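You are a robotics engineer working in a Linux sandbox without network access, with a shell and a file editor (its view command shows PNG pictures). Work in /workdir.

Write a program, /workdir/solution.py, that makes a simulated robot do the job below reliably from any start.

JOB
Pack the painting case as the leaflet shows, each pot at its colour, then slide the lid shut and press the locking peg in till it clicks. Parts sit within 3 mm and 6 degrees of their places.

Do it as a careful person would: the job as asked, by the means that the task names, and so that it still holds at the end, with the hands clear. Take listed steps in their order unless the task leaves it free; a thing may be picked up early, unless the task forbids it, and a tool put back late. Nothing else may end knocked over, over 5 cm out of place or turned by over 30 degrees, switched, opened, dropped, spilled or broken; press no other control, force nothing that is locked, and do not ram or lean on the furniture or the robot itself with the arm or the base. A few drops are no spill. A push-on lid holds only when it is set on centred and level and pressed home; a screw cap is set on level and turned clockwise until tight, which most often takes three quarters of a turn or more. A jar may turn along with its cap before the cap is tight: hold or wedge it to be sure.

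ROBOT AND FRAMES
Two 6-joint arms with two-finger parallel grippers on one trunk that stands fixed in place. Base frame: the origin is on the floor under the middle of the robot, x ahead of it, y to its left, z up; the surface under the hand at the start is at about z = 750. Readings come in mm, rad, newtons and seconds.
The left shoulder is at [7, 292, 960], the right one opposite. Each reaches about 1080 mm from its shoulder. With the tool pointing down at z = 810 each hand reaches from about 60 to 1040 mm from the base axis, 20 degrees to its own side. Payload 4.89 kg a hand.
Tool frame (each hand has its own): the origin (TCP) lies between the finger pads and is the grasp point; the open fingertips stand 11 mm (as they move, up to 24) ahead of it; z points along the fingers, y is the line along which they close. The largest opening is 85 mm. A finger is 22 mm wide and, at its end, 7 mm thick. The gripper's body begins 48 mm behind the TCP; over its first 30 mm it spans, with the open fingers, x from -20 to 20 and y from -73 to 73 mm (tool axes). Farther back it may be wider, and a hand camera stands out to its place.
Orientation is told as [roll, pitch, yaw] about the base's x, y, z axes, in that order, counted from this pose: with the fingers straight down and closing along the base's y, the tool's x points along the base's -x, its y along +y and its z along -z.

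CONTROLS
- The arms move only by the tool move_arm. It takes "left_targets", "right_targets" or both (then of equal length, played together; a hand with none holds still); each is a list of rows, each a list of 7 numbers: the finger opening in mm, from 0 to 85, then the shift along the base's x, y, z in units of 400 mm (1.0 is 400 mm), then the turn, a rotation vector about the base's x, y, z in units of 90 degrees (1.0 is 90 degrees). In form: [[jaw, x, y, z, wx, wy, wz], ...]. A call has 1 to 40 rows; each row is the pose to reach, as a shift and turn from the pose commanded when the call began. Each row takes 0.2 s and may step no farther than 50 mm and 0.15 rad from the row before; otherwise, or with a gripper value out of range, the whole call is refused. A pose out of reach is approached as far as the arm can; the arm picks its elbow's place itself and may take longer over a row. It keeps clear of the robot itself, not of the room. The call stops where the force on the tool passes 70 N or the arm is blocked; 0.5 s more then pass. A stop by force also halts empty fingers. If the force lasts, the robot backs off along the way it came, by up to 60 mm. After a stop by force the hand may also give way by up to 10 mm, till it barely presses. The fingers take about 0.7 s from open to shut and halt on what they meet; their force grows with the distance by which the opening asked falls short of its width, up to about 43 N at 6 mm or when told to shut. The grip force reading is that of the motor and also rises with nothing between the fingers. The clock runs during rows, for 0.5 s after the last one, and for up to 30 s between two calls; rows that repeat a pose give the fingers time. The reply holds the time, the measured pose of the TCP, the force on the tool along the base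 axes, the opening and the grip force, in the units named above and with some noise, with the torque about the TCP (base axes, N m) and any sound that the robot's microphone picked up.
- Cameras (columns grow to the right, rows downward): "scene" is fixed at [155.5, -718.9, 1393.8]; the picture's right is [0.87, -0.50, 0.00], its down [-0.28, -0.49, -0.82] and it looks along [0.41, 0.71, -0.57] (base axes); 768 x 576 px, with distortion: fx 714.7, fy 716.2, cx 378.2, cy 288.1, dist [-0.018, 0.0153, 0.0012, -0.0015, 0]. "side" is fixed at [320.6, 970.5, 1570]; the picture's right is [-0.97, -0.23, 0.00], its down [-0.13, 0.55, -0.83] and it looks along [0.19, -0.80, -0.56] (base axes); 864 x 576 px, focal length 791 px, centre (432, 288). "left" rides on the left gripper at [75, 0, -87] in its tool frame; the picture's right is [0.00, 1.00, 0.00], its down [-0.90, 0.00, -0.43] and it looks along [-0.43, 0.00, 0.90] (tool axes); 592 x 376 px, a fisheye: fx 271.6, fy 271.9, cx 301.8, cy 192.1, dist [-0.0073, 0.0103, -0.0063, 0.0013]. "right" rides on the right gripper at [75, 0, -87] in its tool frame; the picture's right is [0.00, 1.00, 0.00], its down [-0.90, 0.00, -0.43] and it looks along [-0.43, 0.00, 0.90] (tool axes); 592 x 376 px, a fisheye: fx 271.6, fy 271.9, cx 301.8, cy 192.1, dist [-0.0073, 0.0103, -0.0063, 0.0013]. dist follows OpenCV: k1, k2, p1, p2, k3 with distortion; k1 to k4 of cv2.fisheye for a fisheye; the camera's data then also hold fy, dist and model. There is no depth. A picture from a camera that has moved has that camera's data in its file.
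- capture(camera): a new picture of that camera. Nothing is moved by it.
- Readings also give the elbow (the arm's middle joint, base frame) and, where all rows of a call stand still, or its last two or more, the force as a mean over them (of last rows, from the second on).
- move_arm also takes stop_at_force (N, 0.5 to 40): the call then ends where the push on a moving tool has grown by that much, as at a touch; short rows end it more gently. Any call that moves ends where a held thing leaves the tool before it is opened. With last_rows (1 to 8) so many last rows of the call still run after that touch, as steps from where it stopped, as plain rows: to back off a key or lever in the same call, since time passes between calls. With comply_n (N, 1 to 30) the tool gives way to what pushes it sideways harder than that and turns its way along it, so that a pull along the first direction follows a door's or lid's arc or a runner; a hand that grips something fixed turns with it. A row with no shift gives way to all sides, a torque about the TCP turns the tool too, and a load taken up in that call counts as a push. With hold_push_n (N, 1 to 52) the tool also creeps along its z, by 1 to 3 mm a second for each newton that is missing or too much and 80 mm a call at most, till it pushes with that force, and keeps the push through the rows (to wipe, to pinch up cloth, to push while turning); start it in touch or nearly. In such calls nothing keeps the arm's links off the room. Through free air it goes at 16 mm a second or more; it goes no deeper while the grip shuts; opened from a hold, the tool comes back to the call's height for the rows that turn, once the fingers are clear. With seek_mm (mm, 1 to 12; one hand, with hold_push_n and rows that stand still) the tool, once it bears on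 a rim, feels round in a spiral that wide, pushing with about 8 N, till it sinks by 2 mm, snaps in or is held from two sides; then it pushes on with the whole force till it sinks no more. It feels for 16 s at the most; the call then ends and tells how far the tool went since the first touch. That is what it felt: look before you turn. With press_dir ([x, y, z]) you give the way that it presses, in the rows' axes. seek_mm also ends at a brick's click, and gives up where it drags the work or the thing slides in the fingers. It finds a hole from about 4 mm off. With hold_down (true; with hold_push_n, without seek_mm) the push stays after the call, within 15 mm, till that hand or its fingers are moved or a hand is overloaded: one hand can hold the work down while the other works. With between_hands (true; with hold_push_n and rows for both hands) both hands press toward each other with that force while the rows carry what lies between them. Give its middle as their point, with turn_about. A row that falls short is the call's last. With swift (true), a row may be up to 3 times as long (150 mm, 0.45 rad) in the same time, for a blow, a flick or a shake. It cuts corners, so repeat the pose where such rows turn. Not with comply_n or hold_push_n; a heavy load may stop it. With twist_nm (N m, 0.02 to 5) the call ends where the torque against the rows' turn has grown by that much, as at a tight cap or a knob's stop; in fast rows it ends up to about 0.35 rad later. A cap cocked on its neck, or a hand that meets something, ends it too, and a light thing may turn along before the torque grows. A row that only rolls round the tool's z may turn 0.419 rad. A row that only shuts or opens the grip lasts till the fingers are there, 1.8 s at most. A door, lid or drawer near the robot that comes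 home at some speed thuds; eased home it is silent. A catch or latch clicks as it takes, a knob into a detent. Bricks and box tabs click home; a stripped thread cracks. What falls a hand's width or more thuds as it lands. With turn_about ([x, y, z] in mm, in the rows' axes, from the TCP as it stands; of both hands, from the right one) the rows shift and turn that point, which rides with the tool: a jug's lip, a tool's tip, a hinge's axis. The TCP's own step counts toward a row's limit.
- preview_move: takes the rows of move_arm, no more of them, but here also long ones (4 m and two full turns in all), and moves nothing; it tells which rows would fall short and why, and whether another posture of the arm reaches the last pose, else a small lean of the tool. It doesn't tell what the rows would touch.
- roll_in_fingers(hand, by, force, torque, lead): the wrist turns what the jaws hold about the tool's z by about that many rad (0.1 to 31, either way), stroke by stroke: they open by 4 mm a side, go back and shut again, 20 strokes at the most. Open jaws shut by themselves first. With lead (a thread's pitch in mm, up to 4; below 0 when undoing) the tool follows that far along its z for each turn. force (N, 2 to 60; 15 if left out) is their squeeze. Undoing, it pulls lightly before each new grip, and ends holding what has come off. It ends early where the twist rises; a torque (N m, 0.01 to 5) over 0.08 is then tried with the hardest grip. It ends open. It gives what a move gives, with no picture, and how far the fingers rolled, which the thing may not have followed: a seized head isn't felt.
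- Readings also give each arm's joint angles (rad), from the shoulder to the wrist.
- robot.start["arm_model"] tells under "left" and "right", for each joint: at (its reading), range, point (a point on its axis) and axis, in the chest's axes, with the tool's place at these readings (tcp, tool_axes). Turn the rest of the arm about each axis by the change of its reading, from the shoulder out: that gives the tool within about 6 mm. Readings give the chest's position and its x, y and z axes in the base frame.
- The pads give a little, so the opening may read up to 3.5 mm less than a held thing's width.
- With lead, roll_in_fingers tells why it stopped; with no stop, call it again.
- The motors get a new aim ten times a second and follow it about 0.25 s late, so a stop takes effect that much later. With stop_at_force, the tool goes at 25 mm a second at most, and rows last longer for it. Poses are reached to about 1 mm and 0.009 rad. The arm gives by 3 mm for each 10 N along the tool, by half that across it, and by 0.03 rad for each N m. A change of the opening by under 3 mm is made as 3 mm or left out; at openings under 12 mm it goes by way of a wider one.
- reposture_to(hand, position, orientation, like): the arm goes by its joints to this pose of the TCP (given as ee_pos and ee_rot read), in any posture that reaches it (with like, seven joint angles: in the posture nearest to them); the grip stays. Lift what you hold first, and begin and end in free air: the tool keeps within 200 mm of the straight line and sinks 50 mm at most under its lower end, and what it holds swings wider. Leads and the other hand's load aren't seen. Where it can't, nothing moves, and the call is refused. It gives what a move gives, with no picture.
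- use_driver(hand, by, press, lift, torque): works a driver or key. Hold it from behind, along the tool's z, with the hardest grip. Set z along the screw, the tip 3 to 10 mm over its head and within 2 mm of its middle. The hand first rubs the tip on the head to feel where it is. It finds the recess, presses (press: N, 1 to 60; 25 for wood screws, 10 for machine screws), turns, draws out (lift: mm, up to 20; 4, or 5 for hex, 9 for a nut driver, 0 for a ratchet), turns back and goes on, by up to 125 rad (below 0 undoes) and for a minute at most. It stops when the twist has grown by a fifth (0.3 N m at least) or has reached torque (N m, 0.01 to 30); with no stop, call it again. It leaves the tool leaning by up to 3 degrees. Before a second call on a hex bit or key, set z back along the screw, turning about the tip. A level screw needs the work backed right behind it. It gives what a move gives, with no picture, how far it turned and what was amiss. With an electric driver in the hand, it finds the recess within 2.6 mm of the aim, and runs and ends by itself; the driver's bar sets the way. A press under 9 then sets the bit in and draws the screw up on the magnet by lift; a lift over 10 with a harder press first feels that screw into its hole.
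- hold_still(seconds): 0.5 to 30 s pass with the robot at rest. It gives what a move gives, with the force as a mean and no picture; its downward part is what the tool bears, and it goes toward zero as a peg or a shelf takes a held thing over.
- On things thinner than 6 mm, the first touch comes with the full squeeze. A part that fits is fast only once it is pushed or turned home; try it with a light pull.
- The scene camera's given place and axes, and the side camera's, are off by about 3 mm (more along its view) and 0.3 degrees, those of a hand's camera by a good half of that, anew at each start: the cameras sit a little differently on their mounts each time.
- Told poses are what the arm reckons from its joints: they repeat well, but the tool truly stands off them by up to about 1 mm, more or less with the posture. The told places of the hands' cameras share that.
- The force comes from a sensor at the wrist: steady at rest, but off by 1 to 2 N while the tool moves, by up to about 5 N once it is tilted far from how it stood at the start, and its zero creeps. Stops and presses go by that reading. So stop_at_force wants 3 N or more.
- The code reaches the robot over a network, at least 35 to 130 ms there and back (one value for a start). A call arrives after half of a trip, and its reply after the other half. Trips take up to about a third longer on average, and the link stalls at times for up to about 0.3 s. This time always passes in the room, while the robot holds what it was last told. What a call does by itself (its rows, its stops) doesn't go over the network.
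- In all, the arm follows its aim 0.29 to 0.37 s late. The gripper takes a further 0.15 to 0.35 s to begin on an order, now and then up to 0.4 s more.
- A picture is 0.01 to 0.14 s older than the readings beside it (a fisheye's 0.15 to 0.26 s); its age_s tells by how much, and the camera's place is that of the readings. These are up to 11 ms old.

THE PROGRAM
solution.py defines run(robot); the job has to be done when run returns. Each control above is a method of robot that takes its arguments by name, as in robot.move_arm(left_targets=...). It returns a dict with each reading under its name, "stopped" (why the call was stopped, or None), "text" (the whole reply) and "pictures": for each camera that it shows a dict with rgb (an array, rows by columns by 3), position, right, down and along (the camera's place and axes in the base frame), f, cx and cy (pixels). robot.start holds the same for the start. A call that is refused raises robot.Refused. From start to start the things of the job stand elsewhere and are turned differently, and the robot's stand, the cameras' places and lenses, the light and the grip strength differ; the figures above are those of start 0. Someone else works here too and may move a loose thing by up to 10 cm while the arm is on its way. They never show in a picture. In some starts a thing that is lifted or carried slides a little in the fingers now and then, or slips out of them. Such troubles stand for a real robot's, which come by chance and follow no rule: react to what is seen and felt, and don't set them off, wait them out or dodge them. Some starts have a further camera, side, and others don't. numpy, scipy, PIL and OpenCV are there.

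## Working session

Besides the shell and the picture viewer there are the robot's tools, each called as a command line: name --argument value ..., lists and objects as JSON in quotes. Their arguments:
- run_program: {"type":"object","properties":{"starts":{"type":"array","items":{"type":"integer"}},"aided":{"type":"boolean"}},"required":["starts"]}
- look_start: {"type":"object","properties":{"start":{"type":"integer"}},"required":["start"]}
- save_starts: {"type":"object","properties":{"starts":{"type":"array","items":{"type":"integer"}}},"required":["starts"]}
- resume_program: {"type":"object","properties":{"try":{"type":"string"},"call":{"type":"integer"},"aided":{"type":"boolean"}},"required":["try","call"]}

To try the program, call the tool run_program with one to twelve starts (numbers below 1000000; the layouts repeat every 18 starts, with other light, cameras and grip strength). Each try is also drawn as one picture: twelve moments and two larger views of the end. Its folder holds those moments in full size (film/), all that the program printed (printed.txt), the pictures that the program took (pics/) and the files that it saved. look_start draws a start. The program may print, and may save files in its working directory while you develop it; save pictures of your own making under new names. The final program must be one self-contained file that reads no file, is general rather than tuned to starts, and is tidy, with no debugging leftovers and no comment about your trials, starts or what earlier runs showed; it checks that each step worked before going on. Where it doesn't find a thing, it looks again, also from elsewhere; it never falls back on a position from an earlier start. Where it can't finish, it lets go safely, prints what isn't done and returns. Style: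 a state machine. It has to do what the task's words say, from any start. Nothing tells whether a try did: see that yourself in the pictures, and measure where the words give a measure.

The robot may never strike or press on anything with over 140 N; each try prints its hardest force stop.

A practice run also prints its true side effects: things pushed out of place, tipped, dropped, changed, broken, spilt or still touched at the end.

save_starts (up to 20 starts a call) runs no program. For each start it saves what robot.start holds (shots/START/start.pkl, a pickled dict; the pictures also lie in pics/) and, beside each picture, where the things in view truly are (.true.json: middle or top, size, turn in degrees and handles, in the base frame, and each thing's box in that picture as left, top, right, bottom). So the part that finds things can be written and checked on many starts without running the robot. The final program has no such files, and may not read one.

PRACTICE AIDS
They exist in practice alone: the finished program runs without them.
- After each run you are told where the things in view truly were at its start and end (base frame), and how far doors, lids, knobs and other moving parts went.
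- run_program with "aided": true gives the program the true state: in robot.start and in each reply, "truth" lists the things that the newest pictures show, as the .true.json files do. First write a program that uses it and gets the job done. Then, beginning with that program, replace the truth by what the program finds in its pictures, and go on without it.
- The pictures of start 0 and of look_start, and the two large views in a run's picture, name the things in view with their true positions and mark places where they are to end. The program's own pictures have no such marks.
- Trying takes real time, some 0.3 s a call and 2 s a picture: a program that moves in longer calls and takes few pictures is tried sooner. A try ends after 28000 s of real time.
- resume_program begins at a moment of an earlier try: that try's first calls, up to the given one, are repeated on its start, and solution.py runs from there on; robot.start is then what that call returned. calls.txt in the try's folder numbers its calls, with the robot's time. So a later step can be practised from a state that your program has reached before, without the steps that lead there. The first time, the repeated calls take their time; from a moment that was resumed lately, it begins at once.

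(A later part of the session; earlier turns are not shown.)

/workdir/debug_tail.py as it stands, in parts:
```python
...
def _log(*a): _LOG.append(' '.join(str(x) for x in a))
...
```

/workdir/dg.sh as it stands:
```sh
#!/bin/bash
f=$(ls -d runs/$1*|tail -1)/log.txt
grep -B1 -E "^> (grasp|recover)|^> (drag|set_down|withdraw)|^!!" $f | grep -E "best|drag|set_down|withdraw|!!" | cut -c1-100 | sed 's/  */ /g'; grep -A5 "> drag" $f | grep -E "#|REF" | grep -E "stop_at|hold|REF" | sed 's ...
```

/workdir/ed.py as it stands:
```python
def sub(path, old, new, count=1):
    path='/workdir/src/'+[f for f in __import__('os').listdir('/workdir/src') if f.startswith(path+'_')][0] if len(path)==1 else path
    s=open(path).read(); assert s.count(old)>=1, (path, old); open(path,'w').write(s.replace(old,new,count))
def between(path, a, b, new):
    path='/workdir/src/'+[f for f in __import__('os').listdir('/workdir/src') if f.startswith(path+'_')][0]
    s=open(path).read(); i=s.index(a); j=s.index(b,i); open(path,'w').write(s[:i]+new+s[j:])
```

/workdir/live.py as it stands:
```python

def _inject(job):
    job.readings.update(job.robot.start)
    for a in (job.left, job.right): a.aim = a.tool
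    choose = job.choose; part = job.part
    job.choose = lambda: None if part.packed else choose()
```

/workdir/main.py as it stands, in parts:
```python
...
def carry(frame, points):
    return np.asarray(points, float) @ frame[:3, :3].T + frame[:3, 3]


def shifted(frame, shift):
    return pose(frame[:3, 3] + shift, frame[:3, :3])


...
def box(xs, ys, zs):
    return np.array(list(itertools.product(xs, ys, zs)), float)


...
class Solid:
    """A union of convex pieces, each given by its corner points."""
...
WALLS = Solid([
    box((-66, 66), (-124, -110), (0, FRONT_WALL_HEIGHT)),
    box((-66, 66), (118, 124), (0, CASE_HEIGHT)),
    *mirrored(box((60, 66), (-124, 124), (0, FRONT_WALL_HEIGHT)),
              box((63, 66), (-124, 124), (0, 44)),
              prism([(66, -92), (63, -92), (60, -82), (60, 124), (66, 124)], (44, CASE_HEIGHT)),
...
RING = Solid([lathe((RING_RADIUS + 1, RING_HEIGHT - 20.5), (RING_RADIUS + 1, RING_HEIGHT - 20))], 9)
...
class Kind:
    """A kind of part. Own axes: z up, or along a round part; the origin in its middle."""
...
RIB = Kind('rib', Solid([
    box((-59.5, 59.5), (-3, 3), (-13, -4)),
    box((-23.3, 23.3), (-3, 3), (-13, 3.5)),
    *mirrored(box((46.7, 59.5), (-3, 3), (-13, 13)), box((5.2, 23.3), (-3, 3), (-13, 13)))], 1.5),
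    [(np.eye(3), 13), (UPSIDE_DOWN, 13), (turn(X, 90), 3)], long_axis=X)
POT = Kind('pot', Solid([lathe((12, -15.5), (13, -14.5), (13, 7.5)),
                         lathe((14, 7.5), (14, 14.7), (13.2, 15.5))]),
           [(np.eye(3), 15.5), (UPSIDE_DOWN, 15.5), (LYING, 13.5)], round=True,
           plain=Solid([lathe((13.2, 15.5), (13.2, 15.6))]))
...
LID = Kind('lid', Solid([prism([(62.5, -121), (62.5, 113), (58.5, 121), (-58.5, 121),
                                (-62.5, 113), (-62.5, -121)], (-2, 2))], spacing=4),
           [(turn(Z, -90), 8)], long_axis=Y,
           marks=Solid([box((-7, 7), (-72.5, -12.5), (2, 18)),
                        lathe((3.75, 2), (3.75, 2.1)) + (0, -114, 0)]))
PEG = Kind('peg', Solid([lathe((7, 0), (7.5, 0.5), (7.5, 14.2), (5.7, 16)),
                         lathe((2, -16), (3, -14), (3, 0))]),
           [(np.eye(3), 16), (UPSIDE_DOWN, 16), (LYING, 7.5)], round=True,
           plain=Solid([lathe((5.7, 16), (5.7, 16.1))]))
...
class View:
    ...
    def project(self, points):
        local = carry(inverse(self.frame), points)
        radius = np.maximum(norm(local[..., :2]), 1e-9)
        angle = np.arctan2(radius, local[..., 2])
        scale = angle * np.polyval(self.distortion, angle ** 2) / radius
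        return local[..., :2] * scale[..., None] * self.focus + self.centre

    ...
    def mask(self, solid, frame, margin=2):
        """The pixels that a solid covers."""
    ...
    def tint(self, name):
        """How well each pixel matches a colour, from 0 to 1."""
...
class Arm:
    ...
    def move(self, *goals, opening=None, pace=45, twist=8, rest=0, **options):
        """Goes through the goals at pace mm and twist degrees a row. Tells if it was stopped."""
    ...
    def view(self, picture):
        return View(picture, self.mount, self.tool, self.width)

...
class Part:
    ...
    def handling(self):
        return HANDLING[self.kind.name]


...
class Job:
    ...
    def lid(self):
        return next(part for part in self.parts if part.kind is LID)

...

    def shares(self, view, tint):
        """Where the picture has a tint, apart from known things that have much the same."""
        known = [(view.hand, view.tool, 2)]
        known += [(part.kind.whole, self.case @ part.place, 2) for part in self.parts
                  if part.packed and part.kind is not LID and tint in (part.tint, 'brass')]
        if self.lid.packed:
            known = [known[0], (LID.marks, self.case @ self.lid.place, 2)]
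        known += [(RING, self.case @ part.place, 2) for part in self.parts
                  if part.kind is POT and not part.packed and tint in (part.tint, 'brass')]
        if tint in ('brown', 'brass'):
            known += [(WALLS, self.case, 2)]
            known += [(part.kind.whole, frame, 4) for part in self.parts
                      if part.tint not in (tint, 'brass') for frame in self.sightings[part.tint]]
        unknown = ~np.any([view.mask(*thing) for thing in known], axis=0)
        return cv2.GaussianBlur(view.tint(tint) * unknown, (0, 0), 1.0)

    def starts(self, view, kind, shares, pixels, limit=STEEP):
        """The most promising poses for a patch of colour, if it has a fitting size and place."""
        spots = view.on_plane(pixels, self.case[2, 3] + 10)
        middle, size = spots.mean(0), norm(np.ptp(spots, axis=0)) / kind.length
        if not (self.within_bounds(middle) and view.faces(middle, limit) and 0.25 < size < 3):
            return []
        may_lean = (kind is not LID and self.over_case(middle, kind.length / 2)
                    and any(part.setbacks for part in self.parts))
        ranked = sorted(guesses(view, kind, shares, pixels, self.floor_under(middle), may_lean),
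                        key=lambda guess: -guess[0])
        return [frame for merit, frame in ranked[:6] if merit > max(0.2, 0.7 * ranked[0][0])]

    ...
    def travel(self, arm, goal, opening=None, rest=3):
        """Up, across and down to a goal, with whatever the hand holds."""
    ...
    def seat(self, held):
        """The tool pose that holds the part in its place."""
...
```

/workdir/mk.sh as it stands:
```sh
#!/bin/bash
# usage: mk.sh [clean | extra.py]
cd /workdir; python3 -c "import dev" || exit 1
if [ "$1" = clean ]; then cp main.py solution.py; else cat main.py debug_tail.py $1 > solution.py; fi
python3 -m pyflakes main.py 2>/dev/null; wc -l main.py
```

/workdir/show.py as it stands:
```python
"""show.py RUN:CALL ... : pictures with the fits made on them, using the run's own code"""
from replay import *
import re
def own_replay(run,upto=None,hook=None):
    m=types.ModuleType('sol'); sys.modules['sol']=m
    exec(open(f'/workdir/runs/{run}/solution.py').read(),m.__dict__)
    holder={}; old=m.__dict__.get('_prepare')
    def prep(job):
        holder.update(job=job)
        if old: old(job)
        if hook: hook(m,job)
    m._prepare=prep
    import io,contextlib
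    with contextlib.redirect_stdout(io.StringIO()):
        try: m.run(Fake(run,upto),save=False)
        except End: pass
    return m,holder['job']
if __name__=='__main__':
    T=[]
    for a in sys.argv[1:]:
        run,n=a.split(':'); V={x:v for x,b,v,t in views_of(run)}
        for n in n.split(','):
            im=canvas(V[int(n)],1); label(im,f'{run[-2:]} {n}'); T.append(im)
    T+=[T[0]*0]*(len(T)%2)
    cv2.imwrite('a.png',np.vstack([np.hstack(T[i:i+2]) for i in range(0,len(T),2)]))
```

```bash
cd /workdir && ./dg.sh 055; ./dg.sh 056; cat seated.py
```

```text
 best purple 2 6 0.8 [ 167.23 -240.61 -3.7 ] z[ 0.01 1. -0.01] x[-0.06 -0.01 -1. ]
!! brush: the fingers met something on their way down
 best purple 2 6 0.84 [ 167.13 -240.42 -4.41] z[ 0.01 1. -0.01] x[ 0.03 -0.01 -1. ]
!! brush: the fingers met something on their way down
 best purple 2 6 0.8 [ 167.28 -240.6 -4.39] z[ 0.01 1. -0.01] x[ 0.01 -0.01 -1. ]
!! brush: the fingers met something on their way down
 best purple 2 6 0.82 [ 167.17 -240.65 -3.13] z[ 0.01 1. -0.02] x[-0.01 -0.02 -1. ]
!! brush: the fingers met something on their way down
 best purple 2 6 0.8 [ 167.83 -240.35 -4.82] z[ 0. 1. -0.] x[ 0.11 -0. -0.99]
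> set_down brush 
 best purple 2 6 0.78 [ -77.33 -227.08 6.84] z[-0.18 -0.98 -0.03] x[ 0.03 0.03 -1. ]
!! brush: it does not sit in its place
 best purple 2 6 0.82 [ 0.31 -39.13 27.54] z[ 0.01 1. -0.02] x[-0.03 -0.02 -1. ]

def _prepare(job):
    globals()['SEATED'] = -99
```

```bash
cd /workdir && cat > drop3.py <<'EOF'

# lets parts fall from just above their seats
DROP_P = dict(rib=.3, pot=.5, candle=.4, brush=.5, lid=0, peg=1)
def _prepare(job):
    rng = np.random.default_rng(int(np.asarray(job.robot.start['pictures']['left']['rgb'], int).sum()))
    done = set()
    def wrap(f):
        def w():
            part, arm = job.part, job.arm
            if part not in done and (done.add(part) or rng.random() < DROP_P[part.kind.name]):
                h = rng.uniform(0, 16) + (part.handling.depth if part.kind is not RIB else 48) - (3 if part.kind is PEG else 0)
                job.travel(arm, shifted(job.seat(job.held), (*rng.normal(0, .7, 2), h + 6)), rest=0)
                arm.move(shifted(arm.aim, -6 * Z), pace=2.5, stop_at_force=4)
                arm.gripped_width = None
                arm.move(opening=arm.width + 8); arm.move(shifted(arm.aim, 35 * Z), pace=15); arm.move(opening=0)
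                _log('!! INJECTED', part.name, int(h), 0); return job.recover
            return f()
        return w
    job.insert, job.enter_rib = wrap(job.insert), wrap(job.enter_rib)
EOF
./mk.sh drop3.py
```

```text
1919 main.py
```

run_program --starts '[125,126,127,128,129]'

```text
start 125: the program ran to its end; ended at 627 s after 327 calls; force stops 0; side effects: none; picture: runs/057_start125/film.png
truly, at the start (base frame, mm): notched rib middle [630.0, 175.0, 772.0], turned -90.0 degrees; notched rib middle [630.0, 225.0, 772.0], turned -90.0 degrees; blank candle middle [447.0, 229.0, 778.0], turned 0.0 degrees; blank candle middle [499.0, 229.0, 778.0], turned 0.0 degrees; kit brush middle [685.0, -264.0, 777.0], turned 180.0 degrees; red paint pot middle [528.0, -340.0, 774.0], turned -108.0 degrees; green paint pot middle [623.0, -175.0, 774.0], turned 51.0 degrees; blue paint pot middle [650.0, -361.0, 774.0], turned 174.0 degrees; yellow paint pot middle [570.0, -225.0, 774.0], turned 137.0 degrees; sliding lid middle [470.0, -33.0, 777.0], turned -90.0 degrees; locking peg middle [503.0, -241.0, 775.0], turned 79.0 degrees; painting case middle [615.0, -19.0, 783.0], turned -90.0 degrees; case leaflet middle [863.0, -96.0, 883.0], turned -91.0 degrees; case kit board middle [570.0, -15.0, 764.0], turned -90.0 degrees
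truly, at the end (base frame, mm): notched rib middle [615.0, -84.0, 777.0], turned -90.0 degrees; notched rib middle [614.0, -18.0, 777.0], turned -90.0 degrees; blank candle middle [580.0, -55.0, 784.0], turned -180.0 degrees; blank candle middle [649.0, -55.0, 784.0], turned -180.0 degrees; kit brush middle [614.0, -52.0, 785.0], turned -180.0 degrees; red paint pot middle [639.0, 80.0, 779.0], turned -101.0 degrees; green paint pot middle [638.0, 45.0, 779.0], turned 51.0 degrees; blue paint pot middle [590.0, 81.0, 779.0], turned 171.0 degrees; yellow paint pot middle [590.0, 46.0, 779.0], turned 139.0 degrees; sliding lid middle [615.0, -20.0, 808.0], turned -90.0 degrees; locking peg middle [615.0, -133.0, 802.0], turned 54.0 degrees; painting case middle [614.0, -16.0, 783.0], turned -90.0 degrees; case kit board middle [570.0, -13.0, 764.0], turned -90.0 degrees; tea towel middle [822.0, 600.0, 753.0], its own corners [[936.0, 767.0, 751.0], [931.0, 765.0, 753.0], [932.0, 758.0, 754.0], [932.0, 754.0, 756.0]], 26% lying open; case leaflet middle [863.0, -96.0, 883.0], turned -91.0 degrees
30 rib: it slipped out of the fingers
327 The case is packed, shut and locked.
calls 327 cpu 59

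start 126: the program ran to its end; ended at 625 s after 319 calls; force stops 0; side effects: none; picture: runs/057_start126/film.png
truly, at the start (base frame, mm): notched rib middle [680.0, 125.0, 772.0], turned -90.0 degrees; notched rib middle [680.0, 175.0, 772.0], turned -90.0 degrees; blank candle middle [497.0, 179.0, 778.0], turned 0.0 degrees; blank candle middle [549.0, 179.0, 778.0], turned 0.0 degrees; kit brush middle [736.0, -314.0, 777.0], turned -180.0 degrees; red paint pot middle [556.0, -358.0, 774.0], turned 57.0 degrees; green paint pot middle [607.0, -299.0, 774.0], turned 102.0 degrees; blue paint pot middle [657.0, -366.0, 774.0], turned 55.0 degrees; yellow paint pot middle [568.0, -241.0, 774.0], turned -89.0 degrees; sliding lid middle [520.0, -83.0, 777.0], turned -90.0 degrees; locking peg middle [485.0, -259.0, 775.0], turned 177.0 degrees; painting case middle [665.0, -69.0, 783.0], turned -90.0 degrees; case kit board middle [620.0, -65.0, 764.0], turned -90.0 degrees
truly, at the end (base frame, mm): notched rib middle [665.0, -134.0, 777.0], turned -90.0 degrees; notched rib middle [665.0, -68.0, 777.0], turned -90.0 degrees; blank candle middle [631.0, -104.0, 784.0], turned -180.0 degrees; blank candle middle [700.0, -104.0, 784.0], turned 0.0 degrees; kit brush middle [665.0, -102.0, 785.0], turned -180.0 degrees; red paint pot middle [689.0, 31.0, 779.0], turned 56.0 degrees; green paint pot middle [689.0, -3.0, 779.0], turned 22.0 degrees; blue paint pot middle [641.0, 30.0, 779.0], turned 55.0 degrees; yellow paint pot middle [641.0, -4.0, 779.0], turned -89.0 degrees; sliding lid middle [664.0, -69.0, 808.0], turned -90.0 degrees; locking peg middle [665.0, -183.0, 802.0], turned 156.0 degrees; painting case middle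 [664.0, -66.0, 783.0], turned -90.0 degrees; case kit board middle [620.0, -63.0, 764.0], turned -90.0 degrees; tea towel middle [871.0, 550.0, 753.0], its own corners [[985.0, 717.0, 751.0], [981.0, 716.0, 753.0], [982.0, 709.0, 754.0], [982.0, 704.0, 756.0]], 26% lying open
319 The case is packed, shut and locked.
calls 319 cpu 43

start 127: the program ran to its end; ended at 594 s after 312 calls; force stops 0; side effects: none; picture: runs/057_start127/film.png
truly, at the start (base frame, mm): notched rib middle [580.0, 175.0, 772.0], turned -90.0 degrees; notched rib middle [580.0, 225.0, 772.0], turned -90.0 degrees; blank candle middle [397.0, 229.0, 778.0], turned 0.0 degrees; blank candle middle [449.0, 229.0, 778.0], turned 0.0 degrees; kit brush middle [635.0, -264.0, 777.0], turned 180.0 degrees; red paint pot middle [458.0, -283.0, 774.0], turned -175.0 degrees; green paint pot middle [545.0, -199.0, 774.0], turned 111.0 degrees; blue paint pot middle [550.0, -296.0, 774.0], turned -38.0 degrees; yellow paint pot middle [432.0, -180.0, 774.0], turned -107.0 degrees; sliding lid middle [389.0, 23.0, 777.0], turned -84.0 degrees; locking peg middle [365.0, -206.0, 775.0], turned 57.0 degrees; painting case middle [565.0, -19.0, 783.0], turned -90.0 degrees; case kit board middle [520.0, -15.0, 764.0], turned -90.0 degrees; case leaflet middle [811.0, -95.0, 883.0], turned -88.0 degrees
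truly, at the end (base frame, mm): notched rib middle [565.0, -85.0, 777.0], turned -90.0 degrees; notched rib middle [565.0, -19.0, 777.0], turned -90.0 degrees; blank candle middle [531.0, -54.0, 784.0], turned -180.0 degrees; blank candle middle [600.0, -55.0, 784.0], turned 0.0 degrees; kit brush middle [565.0, -52.0, 785.0], turned -180.0 degrees; red paint pot middle [588.0, 79.0, 779.0], turned -175.0 degrees; green paint pot middle [589.0, 45.0, 779.0], turned 111.0 degrees; blue paint pot middle [540.0, 80.0, 779.0], turned -38.0 degrees; yellow paint pot middle [541.0, 45.0, 779.0], turned -106.0 degrees; sliding lid middle [564.0, -20.0, 808.0], turned -90.0 degrees; locking peg middle [565.0, -134.0, 802.0], turned 171.0 degrees; painting case middle [564.0, -17.0, 783.0], turned -90.0 degrees; case kit board middle [520.0, -13.0, 764.0], turned -90.0 degrees; tea towel middle [772.0, 600.0, 753.0], its own corners [[886.0, 767.0, 751.0], [881.0, 765.0, 753.0], [882.0, 758.0, 754.0], [882.0, 754.0, 756.0]], 26% lying open; case leaflet middle [811.0, -95.0, 883.0], turned -88.0 degrees
226 peg: it is not where it was last seen
264 peg: the fingers did not close on it
312 The case is packed, shut and locked.
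calls 312 cpu 54

start 128: the program ran to its end; ended at 850 s after 429 calls; force stops 0; side effects: none; picture: runs/057_start128/film.png
truly, at the start (base frame, mm): notched rib middle [580.0, 125.0, 772.0], turned -90.0 degrees; notched rib middle [580.0, 175.0, 772.0], turned -90.0 degrees; blank candle middle [397.0, 179.0, 778.0], turned 0.0 degrees; blank candle middle [449.0, 179.0, 778.0], turned 0.0 degrees; kit brush middle [636.0, -314.0, 777.0], turned -180.0 degrees; red paint pot middle [546.0, -410.0, 774.0], turned 34.0 degrees; green paint pot middle [597.0, -257.0, 774.0], turned 46.0 degrees; blue paint pot middle [585.0, -334.0, 774.0], turned -12.0 degrees; yellow paint pot middle [533.0, -291.0, 774.0], turned 77.0 degrees; sliding lid middle [420.0, -83.0, 777.0], turned -90.0 degrees; locking peg middle [454.0, -316.0, 775.0], turned 39.0 degrees; painting case middle [565.0, -69.0, 783.0], turned -90.0 degrees; case kit board middle [520.0, -65.0, 764.0], turned -90.0 degrees; case leaflet middle [849.0, -52.0, 883.0], turned -80.0 degrees
truly, at the end (base frame, mm): notched rib middle [565.0, -134.0, 777.0], turned -90.0 degrees; notched rib middle [564.0, -68.0, 777.0], turned -90.0 degrees; blank candle middle [530.0, -104.0, 784.0], turned -180.0 degrees; blank candle middle [600.0, -104.0, 784.0], turned 0.0 degrees; kit brush middle [565.0, -101.0, 785.0], turned -180.0 degrees; red paint pot middle [588.0, 30.0, 779.0], turned 115.0 degrees; green paint pot middle [588.0, -4.0, 779.0], turned 47.0 degrees; blue paint pot middle [540.0, 30.0, 779.0], turned 92.0 degrees; yellow paint pot middle [540.0, -4.0, 779.0], turned 77.0 degrees; sliding lid middle [564.0, -69.0, 808.0], turned -90.0 degrees; locking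 peg middle [545.0, -185.0, 810.0], turned -102.0 degrees; painting case middle [565.0, -66.0, 783.0], turned -90.0 degrees; case kit board middle [520.0, -63.0, 764.0], turned -90.0 degrees; tea towel middle [771.0, 550.0, 753.0], its own corners [[885.0, 717.0, 751.0], [881.0, 715.0, 753.0], [882.0, 709.0, 754.0], [882.0, 704.0, 756.0]], 26% lying open
226 red pot: it slipped out of the fingers
381 peg: it is not where it was last seen
426 Stopping: the peg was not found
429 Not in place: peg
calls 429 cpu 98

start 129: the program ran to its end; ended at 658 s after 383 calls; force stops 0; side effects: none; picture: runs/057_start129/film.png
truly, at the start (base frame, mm): notched rib middle [730.0, 175.0, 772.0], turned -90.0 degrees; notched rib middle [730.0, 225.0, 772.0], turned -90.0 degrees; blank candle middle [547.0, 229.0, 778.0], turned 0.0 degrees; blank candle middle [599.0, 229.0, 778.0], turned 0.0 degrees; kit brush middle [785.0, -264.0, 777.0], turned 180.0 degrees; red paint pot middle [656.0, -291.0, 774.0], turned 165.0 degrees; green paint pot middle [698.0, -180.0, 774.0], turned 142.0 degrees; blue paint pot middle [715.0, -275.0, 774.0], turned -90.0 degrees; yellow paint pot middle [647.0, -246.0, 774.0], turned 98.0 degrees; sliding lid middle [570.0, -33.0, 777.0], turned -90.0 degrees; locking peg middle [586.0, -186.0, 775.0], turned 17.0 degrees; case kit board middle [670.0, -15.0, 764.0], turned -90.0 degrees; painting case middle [715.0, -19.0, 783.0], turned -90.0 degrees
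truly, at the end (base frame, mm): notched rib middle [716.0, -85.0, 777.0], turned -90.0 degrees; notched rib middle [715.0, -20.0, 777.0], turned -90.0 degrees; blank candle middle [681.0, -56.0, 784.0], turned -180.0 degrees; blank candle middle [751.0, -55.0, 784.0], turned 0.0 degrees; kit brush middle [716.0, -54.0, 785.0], turned -180.0 degrees; red paint pot middle [739.0, 78.0, 779.0], turned 166.0 degrees; green paint pot middle [739.0, 44.0, 779.0], turned 148.0 degrees; blue paint pot middle [691.0, 79.0, 779.0], turned -87.0 degrees; yellow paint pot middle [691.0, 44.0, 779.0], turned 98.0 degrees; sliding lid middle [715.0, -21.0, 808.0], turned -90.0 degrees; locking peg middle [716.0, -134.0, 802.0], turned -11.0 degrees; painting case middle [715.0, -17.0, 783.0], turned -90.0 degrees; case kit board middle [670.0, -14.0, 764.0], turned -90.0 degrees; tea towel middle [922.0, 600.0, 753.0], its own corners [[1036.0, 767.0, 751.0], [1031.0, 765.0, 753.0], [1032.0, 758.0, 754.0], [1032.0, 754.0, 756.0]], 26% lying open
70 blue pot: the fingers did not close on it
248 peg: it is not where it was last seen
280 peg: it is not where it was last seen
383 The case is packed, shut and locked.
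calls 383 cpu 56
```

```bash
cd /workdir && python3 drops.py 057 | cut -c1-190
```

```text
057125 rib real #33x1 ('0.85', [15, 44, 46], 'zz', '0.94', 'xz', '-0.35') 
057125 rib  #54x1 ('0.86', [0, -68, 18], 'zz', '1.', 'xz', '-0.') 
057125 red pot  #123x2 ('0.75', [24, 96, 21], 'zz', '1.', 'xz', '-0.02') 
057125 yellow pot  #148x2 ('0.73', [-24, 64, 19], 'zz', '0.99', 'xz', '0.') 
057125 candle  #189x1 ('0.81', [34, -38, 26], 'zz', '-0.04', 'xz', '-1.') 
057125 peg  #266x4 ('0.9', [-1, -83, 59], 'zz', '-1.', 'xz', '0.01') ['set_down', 'set_down']
057126 green pot  #117x1 ('0.71', [17, 61, 24], 'zz', '0.62', 'xz', '-0.76') ['set_down', 'set_down']
057126 brush  #231x1 ('0.79', [0, -36, 27], 'zz', '-0.02', 'xz', '-0.99') 
057126 peg  #274x1 ('0.58', [2, -90, 43], 'zz', '0.95', 'xz', '0.08') ['set_down']
057127 rib  #39x3 ('0.8', [0, -68, 18], 'zz', '1.', 'xz', '-0.01') 
057127 brush  #181x1 ('0.8', [0, -36, 28], 'zz', '-0.02', 'xz', '-0.94') 
057127 peg  #224x1 ('0.48', [2, -84, 54], 'zz', '1.', 'xz', '0.06') ['the fingers did not cl', 'set_down']
057128 blue pot  #72x1 ('0.76', [-19, 91, 23], 'zz', '0.41', 'xz', '-0.91') ['set_down', 'set_down']
057128 red pot  #144x2 ('0.75', [27, 95, 23], 'zz', '0.41', 'xz', '-0.91') ['drag', 'drag', 'drag', 'set_down', 'set_down']
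057128 red pot real #229x1 ('0.78', [-15, -138, 15], 'zz', '1.', 'xz', '-0.01') 
057128 peg  #364x1 ('0.61', [-30, -111, 39], 'zz', '-1.', 'xz', '-0.04') ['drag', 'it is not where it was', 'the peg was not found', 'peg']
057129 rib  #39x1 ('0.89', [0, -68, 18], 'zz', '1.', 'xz', '0.01') 
057129 blue pot  #89x2 ('0.75', [-24, 98, 19], 'zz', '0.99', 'xz', '-0.03') 
057129 green pot  #144x2 ('0.75', [23, 62, 21], 'zz', '1.', 'xz', '-0.06') 
057129 peg  #240x4 ('0.47', [-7, -96, 46], 'zz', '0.01', 'xz', '-1.') ['it is not where it was', 'it is not where it was', 'set_down']
```

```bash
cd /workdir && for s in 125 126 127 128 129; do echo == $s; awk '/INJECTED peg/{c++} c>=1' runs/057_start$s/log.txt | grep -E "best brass|^!!|^> (grasp|drag|set_down|tamp|press)|capture" | sed 's/  */ /g; s/ capture.*//; s/best brass//; s/ x\[.*//' | tr '\n' ' ' | cut -c1-900; echo; done; python3 show.py 057_start125:266 057_start126:274 057_start127:224 057_start128:364 057_start129:240 057_start128:366
```

```text
== 125
!! INJECTED peg 21 0  #266  #268   1 4 0.38 [ -0.74 -84.58 50.51] z[-0.02 -0.03 1. ]  #270   1 4 0.49 [ -9.25 -88.63 58.71] z[-0.02 0.01 1. ]  #272   1 4 0.7 [ -1.36 -86.85 55.04] z[-0. -0. 1.]  #274   1 4 0.94 [ -1.76 -83.74 54.76] z[ 0.01 0.01 -1. ]  #276   2 4 0.9 [ -0.75 -82.52 58.62] z[ 0.01 -0. -1. ] > grasp peg  > set_down peg   #283  #290   1 4 0.89 [ -47.11 -267. 10.65] z[ 0.01 0.01 -1. ]  #292   2 7 0.88 [ -45.87 -264.01 15.43] z[-0. -0.09 -1. ] > grasp peg  > set_down peg   #297  #305   1 8 0.84 [ -53.1 -248.46 2.01] z[ 0.15 0.99 -0.01]  #307   2 13 0.8 [ -50.3 -244.01 6.81] z[ 0.16 0.99 -0. ] > grasp peg   #312 > press_peg peg  > tamp_peg peg   #324 !! The case is packed, shut and locked. 

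== 126
!! INJECTED peg 23 0  #274   1 2 0.55 [ -3.61 -92.7 57.27] z[-0.01 -0.02 1. ]  #276   1 8 0.58 [ 4.67 -87.24 57.3 ] z[ 0.05 -0. 1. ]  #278   2 14 0.68 [ 1.84 -93.6 53.91] z[ 0.02 -0.15 -0.99]  #280   3 14 0.71 [ 1.61 -94.12 53.45] z[ 0.02 -0.17 -0.98]  #282   4 8 0.58 [ 2.45 -90.09 42.95] z[-0.11 -0.29 0.95] > grasp peg  > set_down peg   #291  #298   1 5 0.8 [ -76.32 -276.87 5.51] z[ 0.17 0.98 -0.02]  #300   2 9 0.85 [ -75.64 -276.57 7.84] z[ 0.15 0.99 -0.01] > grasp peg   #305 > press_peg peg  > tamp_peg peg   #316 !! The case is packed, shut and locked. 

== 127
!! INJECTED peg 14 0  #224   1 2 0.67 [ 7.11 -92.7 54.22] z[ 0.02 -0.01 -1. ]  #226   1 6 0.48 [ 2.03 -84.42 53.87] z[-0.06 0.01 1. ] !! peg: it is not where it was last seen  #228   1 2 0.61 [ 2.08 -91.73 58.17] z[ 0. -0.03 1. ]  #230  #232   1 4 0.93 [ 8.62 -97.86 45.93] z[ 0.16 0.99 -0. ]  #234   1 3 0.72 [ 4.89 -101.21 54.51] z[ 0. -0. 1.]  #236  #238  #240  #243  #245  #247  #249  #251  #254   1 4 0.87 [ 7.59 -98.41 47.31] z[ 0.19 0.98 -0.01]  #256   1 2 0.88 [ 7.01 -104.19 45.25] z[ 0.22 0.97 -0.01]  #258   2 4 0.82 [ 5.96 -100.11 50.77] z[0.21 0.98 0. ]  #260   3 10 0.83 [ 6.05 -100.19 50.63] z[0.21 0.98 0.01] > grasp peg  !! peg: the fingers did not close on it  #266   1 2 0.54 [ 13.75 -94.33 58.76] z[ 0.04 -0.01 1. ]  #268   1 8 0.54 [ 15.12 -89.93 59.43] z[ 0.02 -0. 1. ]  #270   2 8 0.7 [ 20.51 -98.3 52.63] z[ 0.09 -0.09 -0.99]  #272   3 8 0.58 [ 23.41 -92.72 44.62] z[-0.29 -0.

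== 128
!! INJECTED peg 25 0  #364   1 2 0.55 [ -25.36 -106.57 58.28] z[ 0.01 -0.02 1. ]  #366   1 2 0.63 [ -23.88 -106.81 56.88] z[-0.01 -0.04 -1. ]  #368   2 2 0.57 [ -23.76 -109.04 52.31] z[-0.18 -0.34 -0.92]  #370   3 4 0.61 [ -23.29 -105.32 62.07] z[-0.02 -0.37 -0.93]  #373   4 10 0.61 [ -30.43 -111.1 38.89] z[-0.04 0.08 -1. ] > grasp peg  > drag peg   #381   1 2 0.25 [ -7.84 -115.33 39.71] z[ 0.05 -0.07 1. ] !! peg: it is not where it was last seen  #383  #385  #387  #389   1 4 0.5 [ -17.13 -121.8 64.58] z[ 0.99 -0.17 -0.01]  #391  #393  #395  #398  #400  #402  #404  #406  #409  #411   1 4 0.46 [ -17.09 -121.36 64.37] z[ 0.99 -0.15 0.01]  #413  #415  #417  #420  #422  #424  #426 !! Stopping: the peg was not found !! Not in place: peg 

== 129
!! INJECTED peg 23 0  #240   1 2 0.41 [-17.06 -97.77 55.68] z[-0.01 -0. 1. ]   1 3 0.42 [-17.1 -97.79 55.53] z[-0.01 0.01 1. ]  #242  #244   1 4 0.46 [ -9.27 -102.92 49.7 ] z[ 0.55 -0.83 -0.02]  #246   1 4 0.74 [ -5.99 -97.53 44.26] z[-0.53 0.85 -0.01]   1 4 0.22 [-20.56 -95.21 57.02] z[-0. -0.01 1. ]   1 4 0.3 [ 2.04 -103.95 60.25] z[ 0.01 -0.02 -1. ]  #248   1 2 0.47 [ -6.9 -96.4 45.67] z[ 0.49 -0.87 0.01] !! peg: it is not where it was last seen  #250   1 3 0.45 [-15.5 -96.36 59.44] z[-0. -0. 1.]  #252  #254   1 4 0.43 [ -11.1 -102.8 47.34] z[ 0.23 -0.97 0.02]  #256   1 4 0.84 [ -6.33 -98.74 45.03] z[-0.52 0.86 -0.01]  #258  #260  #262  #265  #267  #269  #271  #273  #276   1 4 0.5 [ -4.8 -89.77 55.02] z[-0.77 -0.64 0.02]  #278   1 4 0.83 [ -5.71 -97.89 44.16] z[-0.53 0.85 -0.01]  #280   1 2 0.47 [ -4.85 -98.76 41.7 ] z[ 0.47 -0.88 0.01] !! peg: it is not where it was last seen  #282  
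```

View /workdir/a.png

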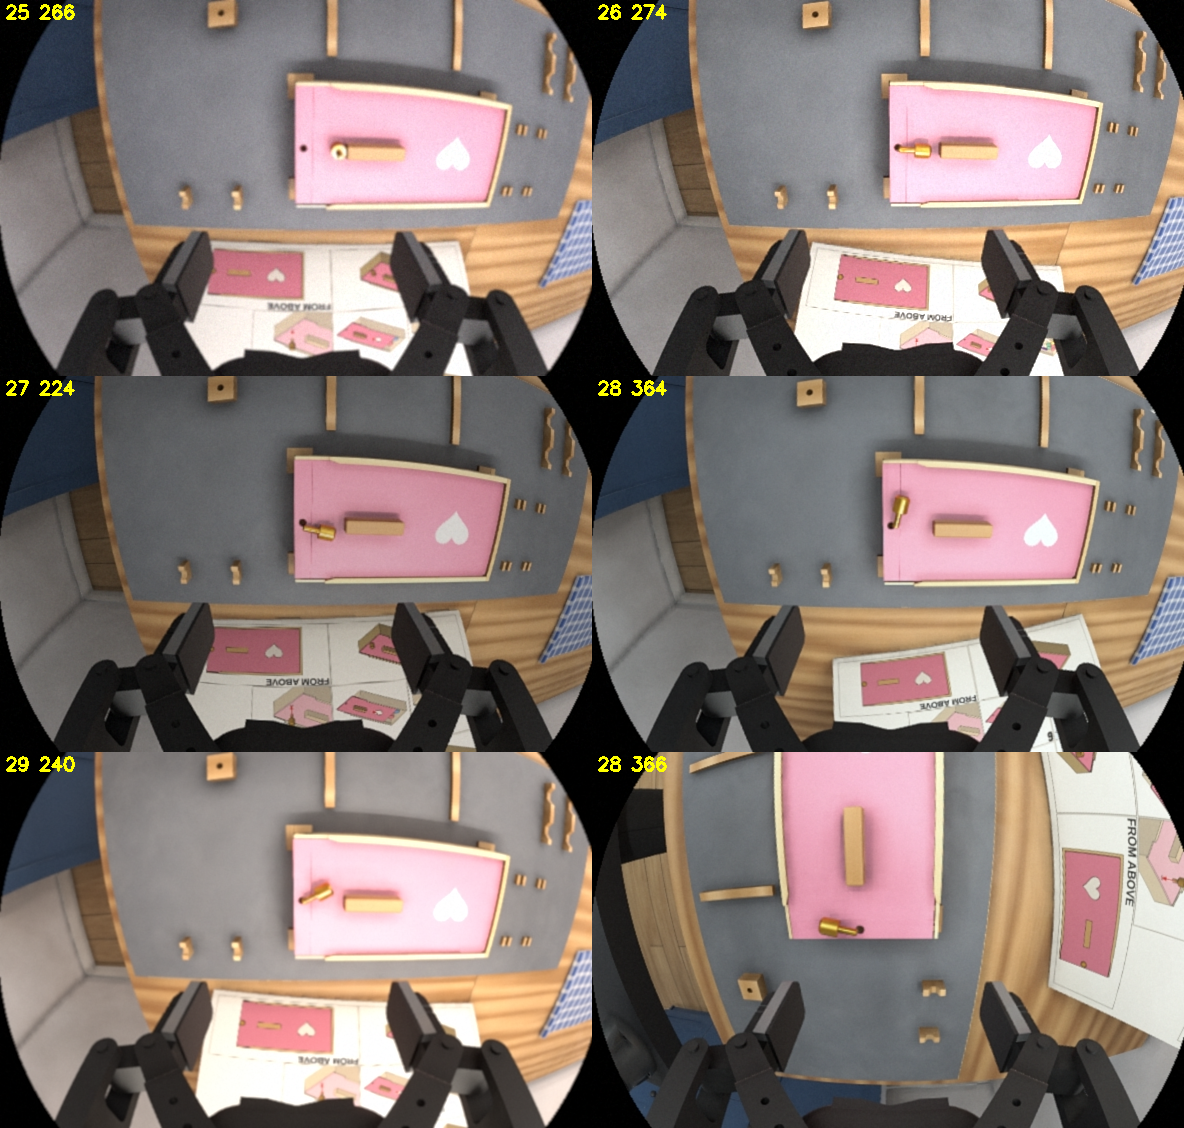

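```bash
cd /workdir && cat > e.py <<'EOF'
from ed import *
between('i', "    def shares(self, view, tint):", "    def starts(self, view, kind", '''    def shares(self, view, tint):
        """Where the picture has a tint, apart from known things that have much the same."""
        wooden, others = tint in ('brown', 'brass'), []
        known = view.mask(WALLS, self.case) & wooden
        if self.lid.packed:
            known &= ~view.mask(LID_FACE, self.case @ self.lid.place, 0)
            others += [(LID.marks, self.case @ self.lid.place)]
        for part in self.parts:
            if tint in (part.tint, 'brass') and not self.lid.packed:
                if part.packed or part.kind is POT:
                    others += [(part.kind.whole if part.packed else RING, self.case @ part.place)]
            if wooden and part.tint not in (tint, 'brass'):
                others += [(part.kind.whole, frame, 4) for frame in self.sightings[part.tint]]
        for thing in [(view.hand, view.tool), *others]:
            known |= view.mask(*thing)
        return cv2.GaussianBlur(view.tint(tint) * ~known, (0, 0), 1.0)

''')
sub('b', "PEG = Kind('peg'", "LID_FACE = Solid([box((-56, 56), (-121, 115), (1.9, 2))], spacing=50)  # what shows between the rails\nPEG = Kind('peg'")
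EOF
python3 e.py; awk 'length>100' src/*.py; python3 mkresume.py "057_start128:recover:peg:0" "057_start127:recover:peg:0" "057_start129:recover:peg:0" "057_start126:recover:peg:0"; ./mk.sh "resume.py live.py"
```

```text
LID_FACE = Solid([box((-56, 56), (-121, 115), (1.9, 2))], spacing=50)  # what shows between the rails
057_start128 call 361
057_start127 call 221
057_start129 call 237
057_start126 call 271
1921 main.py
```

```bash
cd /workdir && cat > e.py <<'EOF'
from ed import *
sub('b', "(1.9, 2))], spacing=50)  # what shows between the rails", "(1.9, 2))], spacing=50)    # between the rails")
EOF
python3 e.py; awk 'length>100' src/*.py; ./mk.sh "resume.py live.py"
```

```text
1921 main.py
```

resume_program --try "057_start128" --call 361

```text
start 128: the program ran to its end; ended at 833 s after 43 calls; force stops 0; side effects: none; picture: runs/058_start128/film.png
truly, at the start (base frame, mm): notched rib middle [580.0, 125.0, 772.0], turned -90.0 degrees; notched rib middle [580.0, 175.0, 772.0], turned -90.0 degrees; blank candle middle [397.0, 179.0, 778.0], turned 0.0 degrees; blank candle middle [449.0, 179.0, 778.0], turned 0.0 degrees; kit brush middle [636.0, -314.0, 777.0], turned -180.0 degrees; red paint pot middle [546.0, -410.0, 774.0], turned 34.0 degrees; green paint pot middle [597.0, -257.0, 774.0], turned 46.0 degrees; blue paint pot middle [585.0, -334.0, 774.0], turned -12.0 degrees; yellow paint pot middle [533.0, -291.0, 774.0], turned 77.0 degrees; sliding lid middle [420.0, -83.0, 777.0], turned -90.0 degrees; locking peg middle [454.0, -316.0, 775.0], turned 39.0 degrees; painting case middle [565.0, -69.0, 783.0], turned -90.0 degrees; case kit board middle [520.0, -65.0, 764.0], turned -90.0 degrees; case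 leaflet middle [849.0, -52.0, 883.0], turned -80.0 degrees
truly, at the end (base frame, mm): notched rib middle [565.0, -134.0, 777.0], turned -90.0 degrees; notched rib middle [565.0, -68.0, 777.0], turned -90.0 degrees; blank candle middle [530.0, -104.0, 784.0], turned -180.0 degrees; blank candle middle [600.0, -104.0, 784.0], turned 0.0 degrees; kit brush middle [565.0, -101.0, 785.0], turned -180.0 degrees; red paint pot middle [588.0, 30.0, 779.0], turned 115.0 degrees; green paint pot middle [589.0, -4.0, 779.0], turned 47.0 degrees; blue paint pot middle [540.0, 30.0, 779.0], turned 92.0 degrees; yellow paint pot middle [540.0, -4.0, 779.0], turned 77.0 degrees; sliding lid middle [564.0, -69.0, 808.0], turned -90.0 degrees; locking peg middle [565.0, -183.0, 802.0], turned -99.0 degrees; painting case middle [565.0, -66.0, 783.0], turned -90.0 degrees; case kit board middle [520.0, -63.0, 764.0], turned -90.0 degrees; case leaflet middle [849.0, -52.0, 883.0], turned -80.0 degrees; tea towel middle [771.0, 550.0, 753.0], its own corners [[885.0, 717.0, 751.0], [881.0, 715.0, 753.0], [882.0, 709.0, 754.0], [882.0, 704.0, 756.0]], 26% lying open
calls 43 cpu 14
```

resume_program --try "057_start127" --call 221

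```text
start 127: the program ran to its end; ended at 498 s after 42 calls; force stops 0; side effects: none; picture: runs/059_start127/film.png
truly, at the start (base frame, mm): notched rib middle [580.0, 175.0, 772.0], turned -90.0 degrees; notched rib middle [580.0, 225.0, 772.0], turned -90.0 degrees; blank candle middle [397.0, 229.0, 778.0], turned 0.0 degrees; blank candle middle [449.0, 229.0, 778.0], turned 0.0 degrees; kit brush middle [635.0, -264.0, 777.0], turned 180.0 degrees; red paint pot middle [458.0, -283.0, 774.0], turned -175.0 degrees; green paint pot middle [545.0, -199.0, 774.0], turned 111.0 degrees; blue paint pot middle [550.0, -296.0, 774.0], turned -38.0 degrees; yellow paint pot middle [432.0, -180.0, 774.0], turned -107.0 degrees; sliding lid middle [389.0, 23.0, 777.0], turned -84.0 degrees; locking peg middle [365.0, -206.0, 775.0], turned 57.0 degrees; painting case middle [565.0, -19.0, 783.0], turned -90.0 degrees; case kit board middle [520.0, -15.0, 764.0], turned -90.0 degrees; case leaflet middle [811.0, -95.0, 883.0], turned -88.0 degrees
truly, at the end (base frame, mm): notched rib middle [565.0, -85.0, 777.0], turned -90.0 degrees; notched rib middle [565.0, -19.0, 777.0], turned -90.0 degrees; blank candle middle [531.0, -54.0, 784.0], turned -180.0 degrees; blank candle middle [600.0, -55.0, 784.0], turned 0.0 degrees; kit brush middle [565.0, -52.0, 785.0], turned -180.0 degrees; red paint pot middle [588.0, 79.0, 779.0], turned -175.0 degrees; green paint pot middle [589.0, 45.0, 779.0], turned 111.0 degrees; blue paint pot middle [540.0, 80.0, 779.0], turned -38.0 degrees; yellow paint pot middle [541.0, 45.0, 779.0], turned -106.0 degrees; sliding lid middle [564.0, -20.0, 808.0], turned -90.0 degrees; locking peg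 middle [565.0, -134.0, 802.0], turned 54.0 degrees; painting case middle [564.0, -17.0, 783.0], turned -90.0 degrees; case kit board middle [520.0, -13.0, 764.0], turned -90.0 degrees; case leaflet middle [811.0, -95.0, 883.0], turned -88.0 degrees; tea towel middle [772.0, 600.0, 753.0], its own corners [[886.0, 767.0, 751.0], [881.0, 765.0, 753.0], [882.0, 758.0, 754.0], [882.0, 754.0, 756.0]], 26% lying open
calls 42 cpu 5
```

resume_program --try "057_start129" --call 237

```text
start 129: the program ran to its end; ended at 459 s after 27 calls; force stops 0; side effects: none; picture: runs/060_start129/film.png
truly, at the start (base frame, mm): notched rib middle [730.0, 175.0, 772.0], turned -90.0 degrees; notched rib middle [730.0, 225.0, 772.0], turned -90.0 degrees; blank candle middle [547.0, 229.0, 778.0], turned 0.0 degrees; blank candle middle [599.0, 229.0, 778.0], turned 0.0 degrees; kit brush middle [785.0, -264.0, 777.0], turned 180.0 degrees; red paint pot middle [656.0, -291.0, 774.0], turned 165.0 degrees; green paint pot middle [698.0, -180.0, 774.0], turned 142.0 degrees; blue paint pot middle [715.0, -275.0, 774.0], turned -90.0 degrees; yellow paint pot middle [647.0, -246.0, 774.0], turned 98.0 degrees; sliding lid middle [570.0, -33.0, 777.0], turned -90.0 degrees; locking peg middle [586.0, -186.0, 775.0], turned 17.0 degrees; case kit board middle [670.0, -15.0, 764.0], turned -90.0 degrees; painting case middle [715.0, -19.0, 783.0], turned -90.0 degrees
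truly, at the end (base frame, mm): notched rib middle [716.0, -85.0, 777.0], turned -90.0 degrees; notched rib middle [715.0, -20.0, 777.0], turned -90.0 degrees; blank candle middle [681.0, -56.0, 784.0], turned -180.0 degrees; blank candle middle [751.0, -56.0, 784.0], turned 0.0 degrees; kit brush middle [716.0, -54.0, 785.0], turned -180.0 degrees; red paint pot middle [739.0, 78.0, 779.0], turned 166.0 degrees; green paint pot middle [739.0, 44.0, 779.0], turned 148.0 degrees; blue paint pot middle [691.0, 79.0, 779.0], turned -87.0 degrees; yellow paint pot middle [691.0, 44.0, 779.0], turned 98.0 degrees; sliding lid middle [715.0, -21.0, 808.0], turned -90.0 degrees; locking peg middle [707.0, -119.0, 810.0], turned 28.0 degrees; painting case middle [715.0, -17.0, 783.0], turned -90.0 degrees; case kit board middle [670.0, -14.0, 764.0], turned -90.0 degrees; tea towel middle [922.0, 600.0, 753.0], its own corners [[1036.0, 767.0, 751.0], [1031.0, 765.0, 753.0], [1032.0, 758.0, 754.0], [1032.0, 754.0, 756.0]], 26% lying open
24 Stopping: the peg was not found
27 Not in place: peg
calls 27 cpu 2
```

```bash
cd /workdir && for s in 058 059 060; do echo == $s; cat runs/${s}_*/log.txt | grep -E "best brass|^!!|^> (grasp|drag|set_down|tamp|press)|capture" | sed 's/  */ /g; s/ capture.*//; s/best brass//; s/ x\[.*//' | tr '\n' ' ' | cut -c1-900; echo; done
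```

```text
== 058
 #3   1 2 0.63 [ -26.25 -105.93 59.73] z[ 0.02 -0.04 1. ]  #5   1 7 0.66 [ -23.89 -106.99 56.94] z[-0. -0. -1.]  #7   2 13 0.56 [ -24.17 -106.91 42.68] z[ 0.11 -0.24 0.96]  #9   3 12 0.59 [ -24.11 -109.76 54.66] z[ 0.09 -0.28 -0.96]  #11   4 10 0.81 [ -17.02 -125.6 11.06] z[-0.99 0.16 -0.01] > grasp peg  > drag peg   #19   1 4 0.76 [ -22.77 -115.37 51.69] z[-0. -0.02 -1. ]  #21   2 6 0.63 [ -24.73 -114.23 60.35] z[-0.23 0.01 -0.97]  #23   3 10 0.82 [ -18.66 -115.85 50.11] z[-0.99 0.17 -0.01]  #25   4 14 0.82 [ -18.68 -115.84 50.21] z[-0.99 0.17 -0.01] > grasp peg   #32 > press_peg peg  > tamp_peg peg   #43 

== 059
 #3   1 2 0.52 [ -0.28 -93.88 59.78] z[0.03 0.02 1. ]  #5   1 4 0.56 [ 10.62 -87.86 57.35] z[ 0.05 -0.03 1. ]  #7   2 10 0.86 [ 6.15 -100.22 51.02] z[ 0.2 0.98 -0.02]  #9   3 10 0.86 [ 6. -100.15 50.71] z[0.21 0.98 0. ] > grasp peg  > set_down peg   #16  #23   1 6 0.84 [ -45.36 -275.27 4.8 ] z[ 0.16 0.99 -0.01]  #25   2 10 0.85 [ -45.89 -272.67 7.89] z[ 0.17 0.99 -0.01] > grasp peg   #30 > press_peg peg  > tamp_peg peg   #42 

== 060
 #3   1 4 0.48 [-12.66 -96.03 53.02] z[-0.01 -0.01 1. ]  #5   1 3 0.42 [-15.42 -92.19 61.64] z[ 0.02 -0.01 1. ]   1 4 0.45 [-12.77 -91.01 47.28] z[ 0.58 -0.82 -0.01]  #7   1 4 0.36 [ -4.37 -88.89 54.1 ] z[-0.76 -0.65 0.02]   1 4 0.34 [-15.54 -88.52 54.35] z[ 0.72 -0.7 -0.02]  #9   1 4 0.4 [-15.11 -87.54 45.3 ] z[ 0.92 -0.39 -0.02]  #11  #13  #15  #18  #20  #22  #24 !! Stopping: the peg was not found !! Not in place: peg 
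```

```bash
cd /workdir && cat > t38.py <<'EOF'
from show import *
T=[]
for run,calls in (('060_start129',(3,5,7)),('058_start128',(3,5,7)),('059_start127',(3,5,7))):
    V={}
    def hook(m,job):
        sh=job.shares
        def w(view,tint):
            s=sh(view,tint)
            if tint=='brass': V.setdefault(len(job.robot.calls),(view,s,job.case))
            return s
        job.shares=w
    m,job=own_replay(run,10,hook); row=[]
    for n in calls:
        v,s,case=V[n]; p=v.project(m.carry(case,(-5,-103,50))).astype(int); x,y=p; r=36
        crop=lambda im:cv2.resize(im[y-r:y+r,x-r:x+r],None,fx=3,fy=3,interpolation=cv2.INTER_NEAREST)
        row+=[crop(v.rgb[...,::-1].astype(np.uint8)),crop(np.dstack([s*255,v.tint('brass')*255,v.tint('brass')*255]).astype(np.uint8))]
    T.append(np.hstack(row))
cv2.imwrite('a.png',np.vstack(T))
EOF
python3 t38.py
```

```text
(no output)
```

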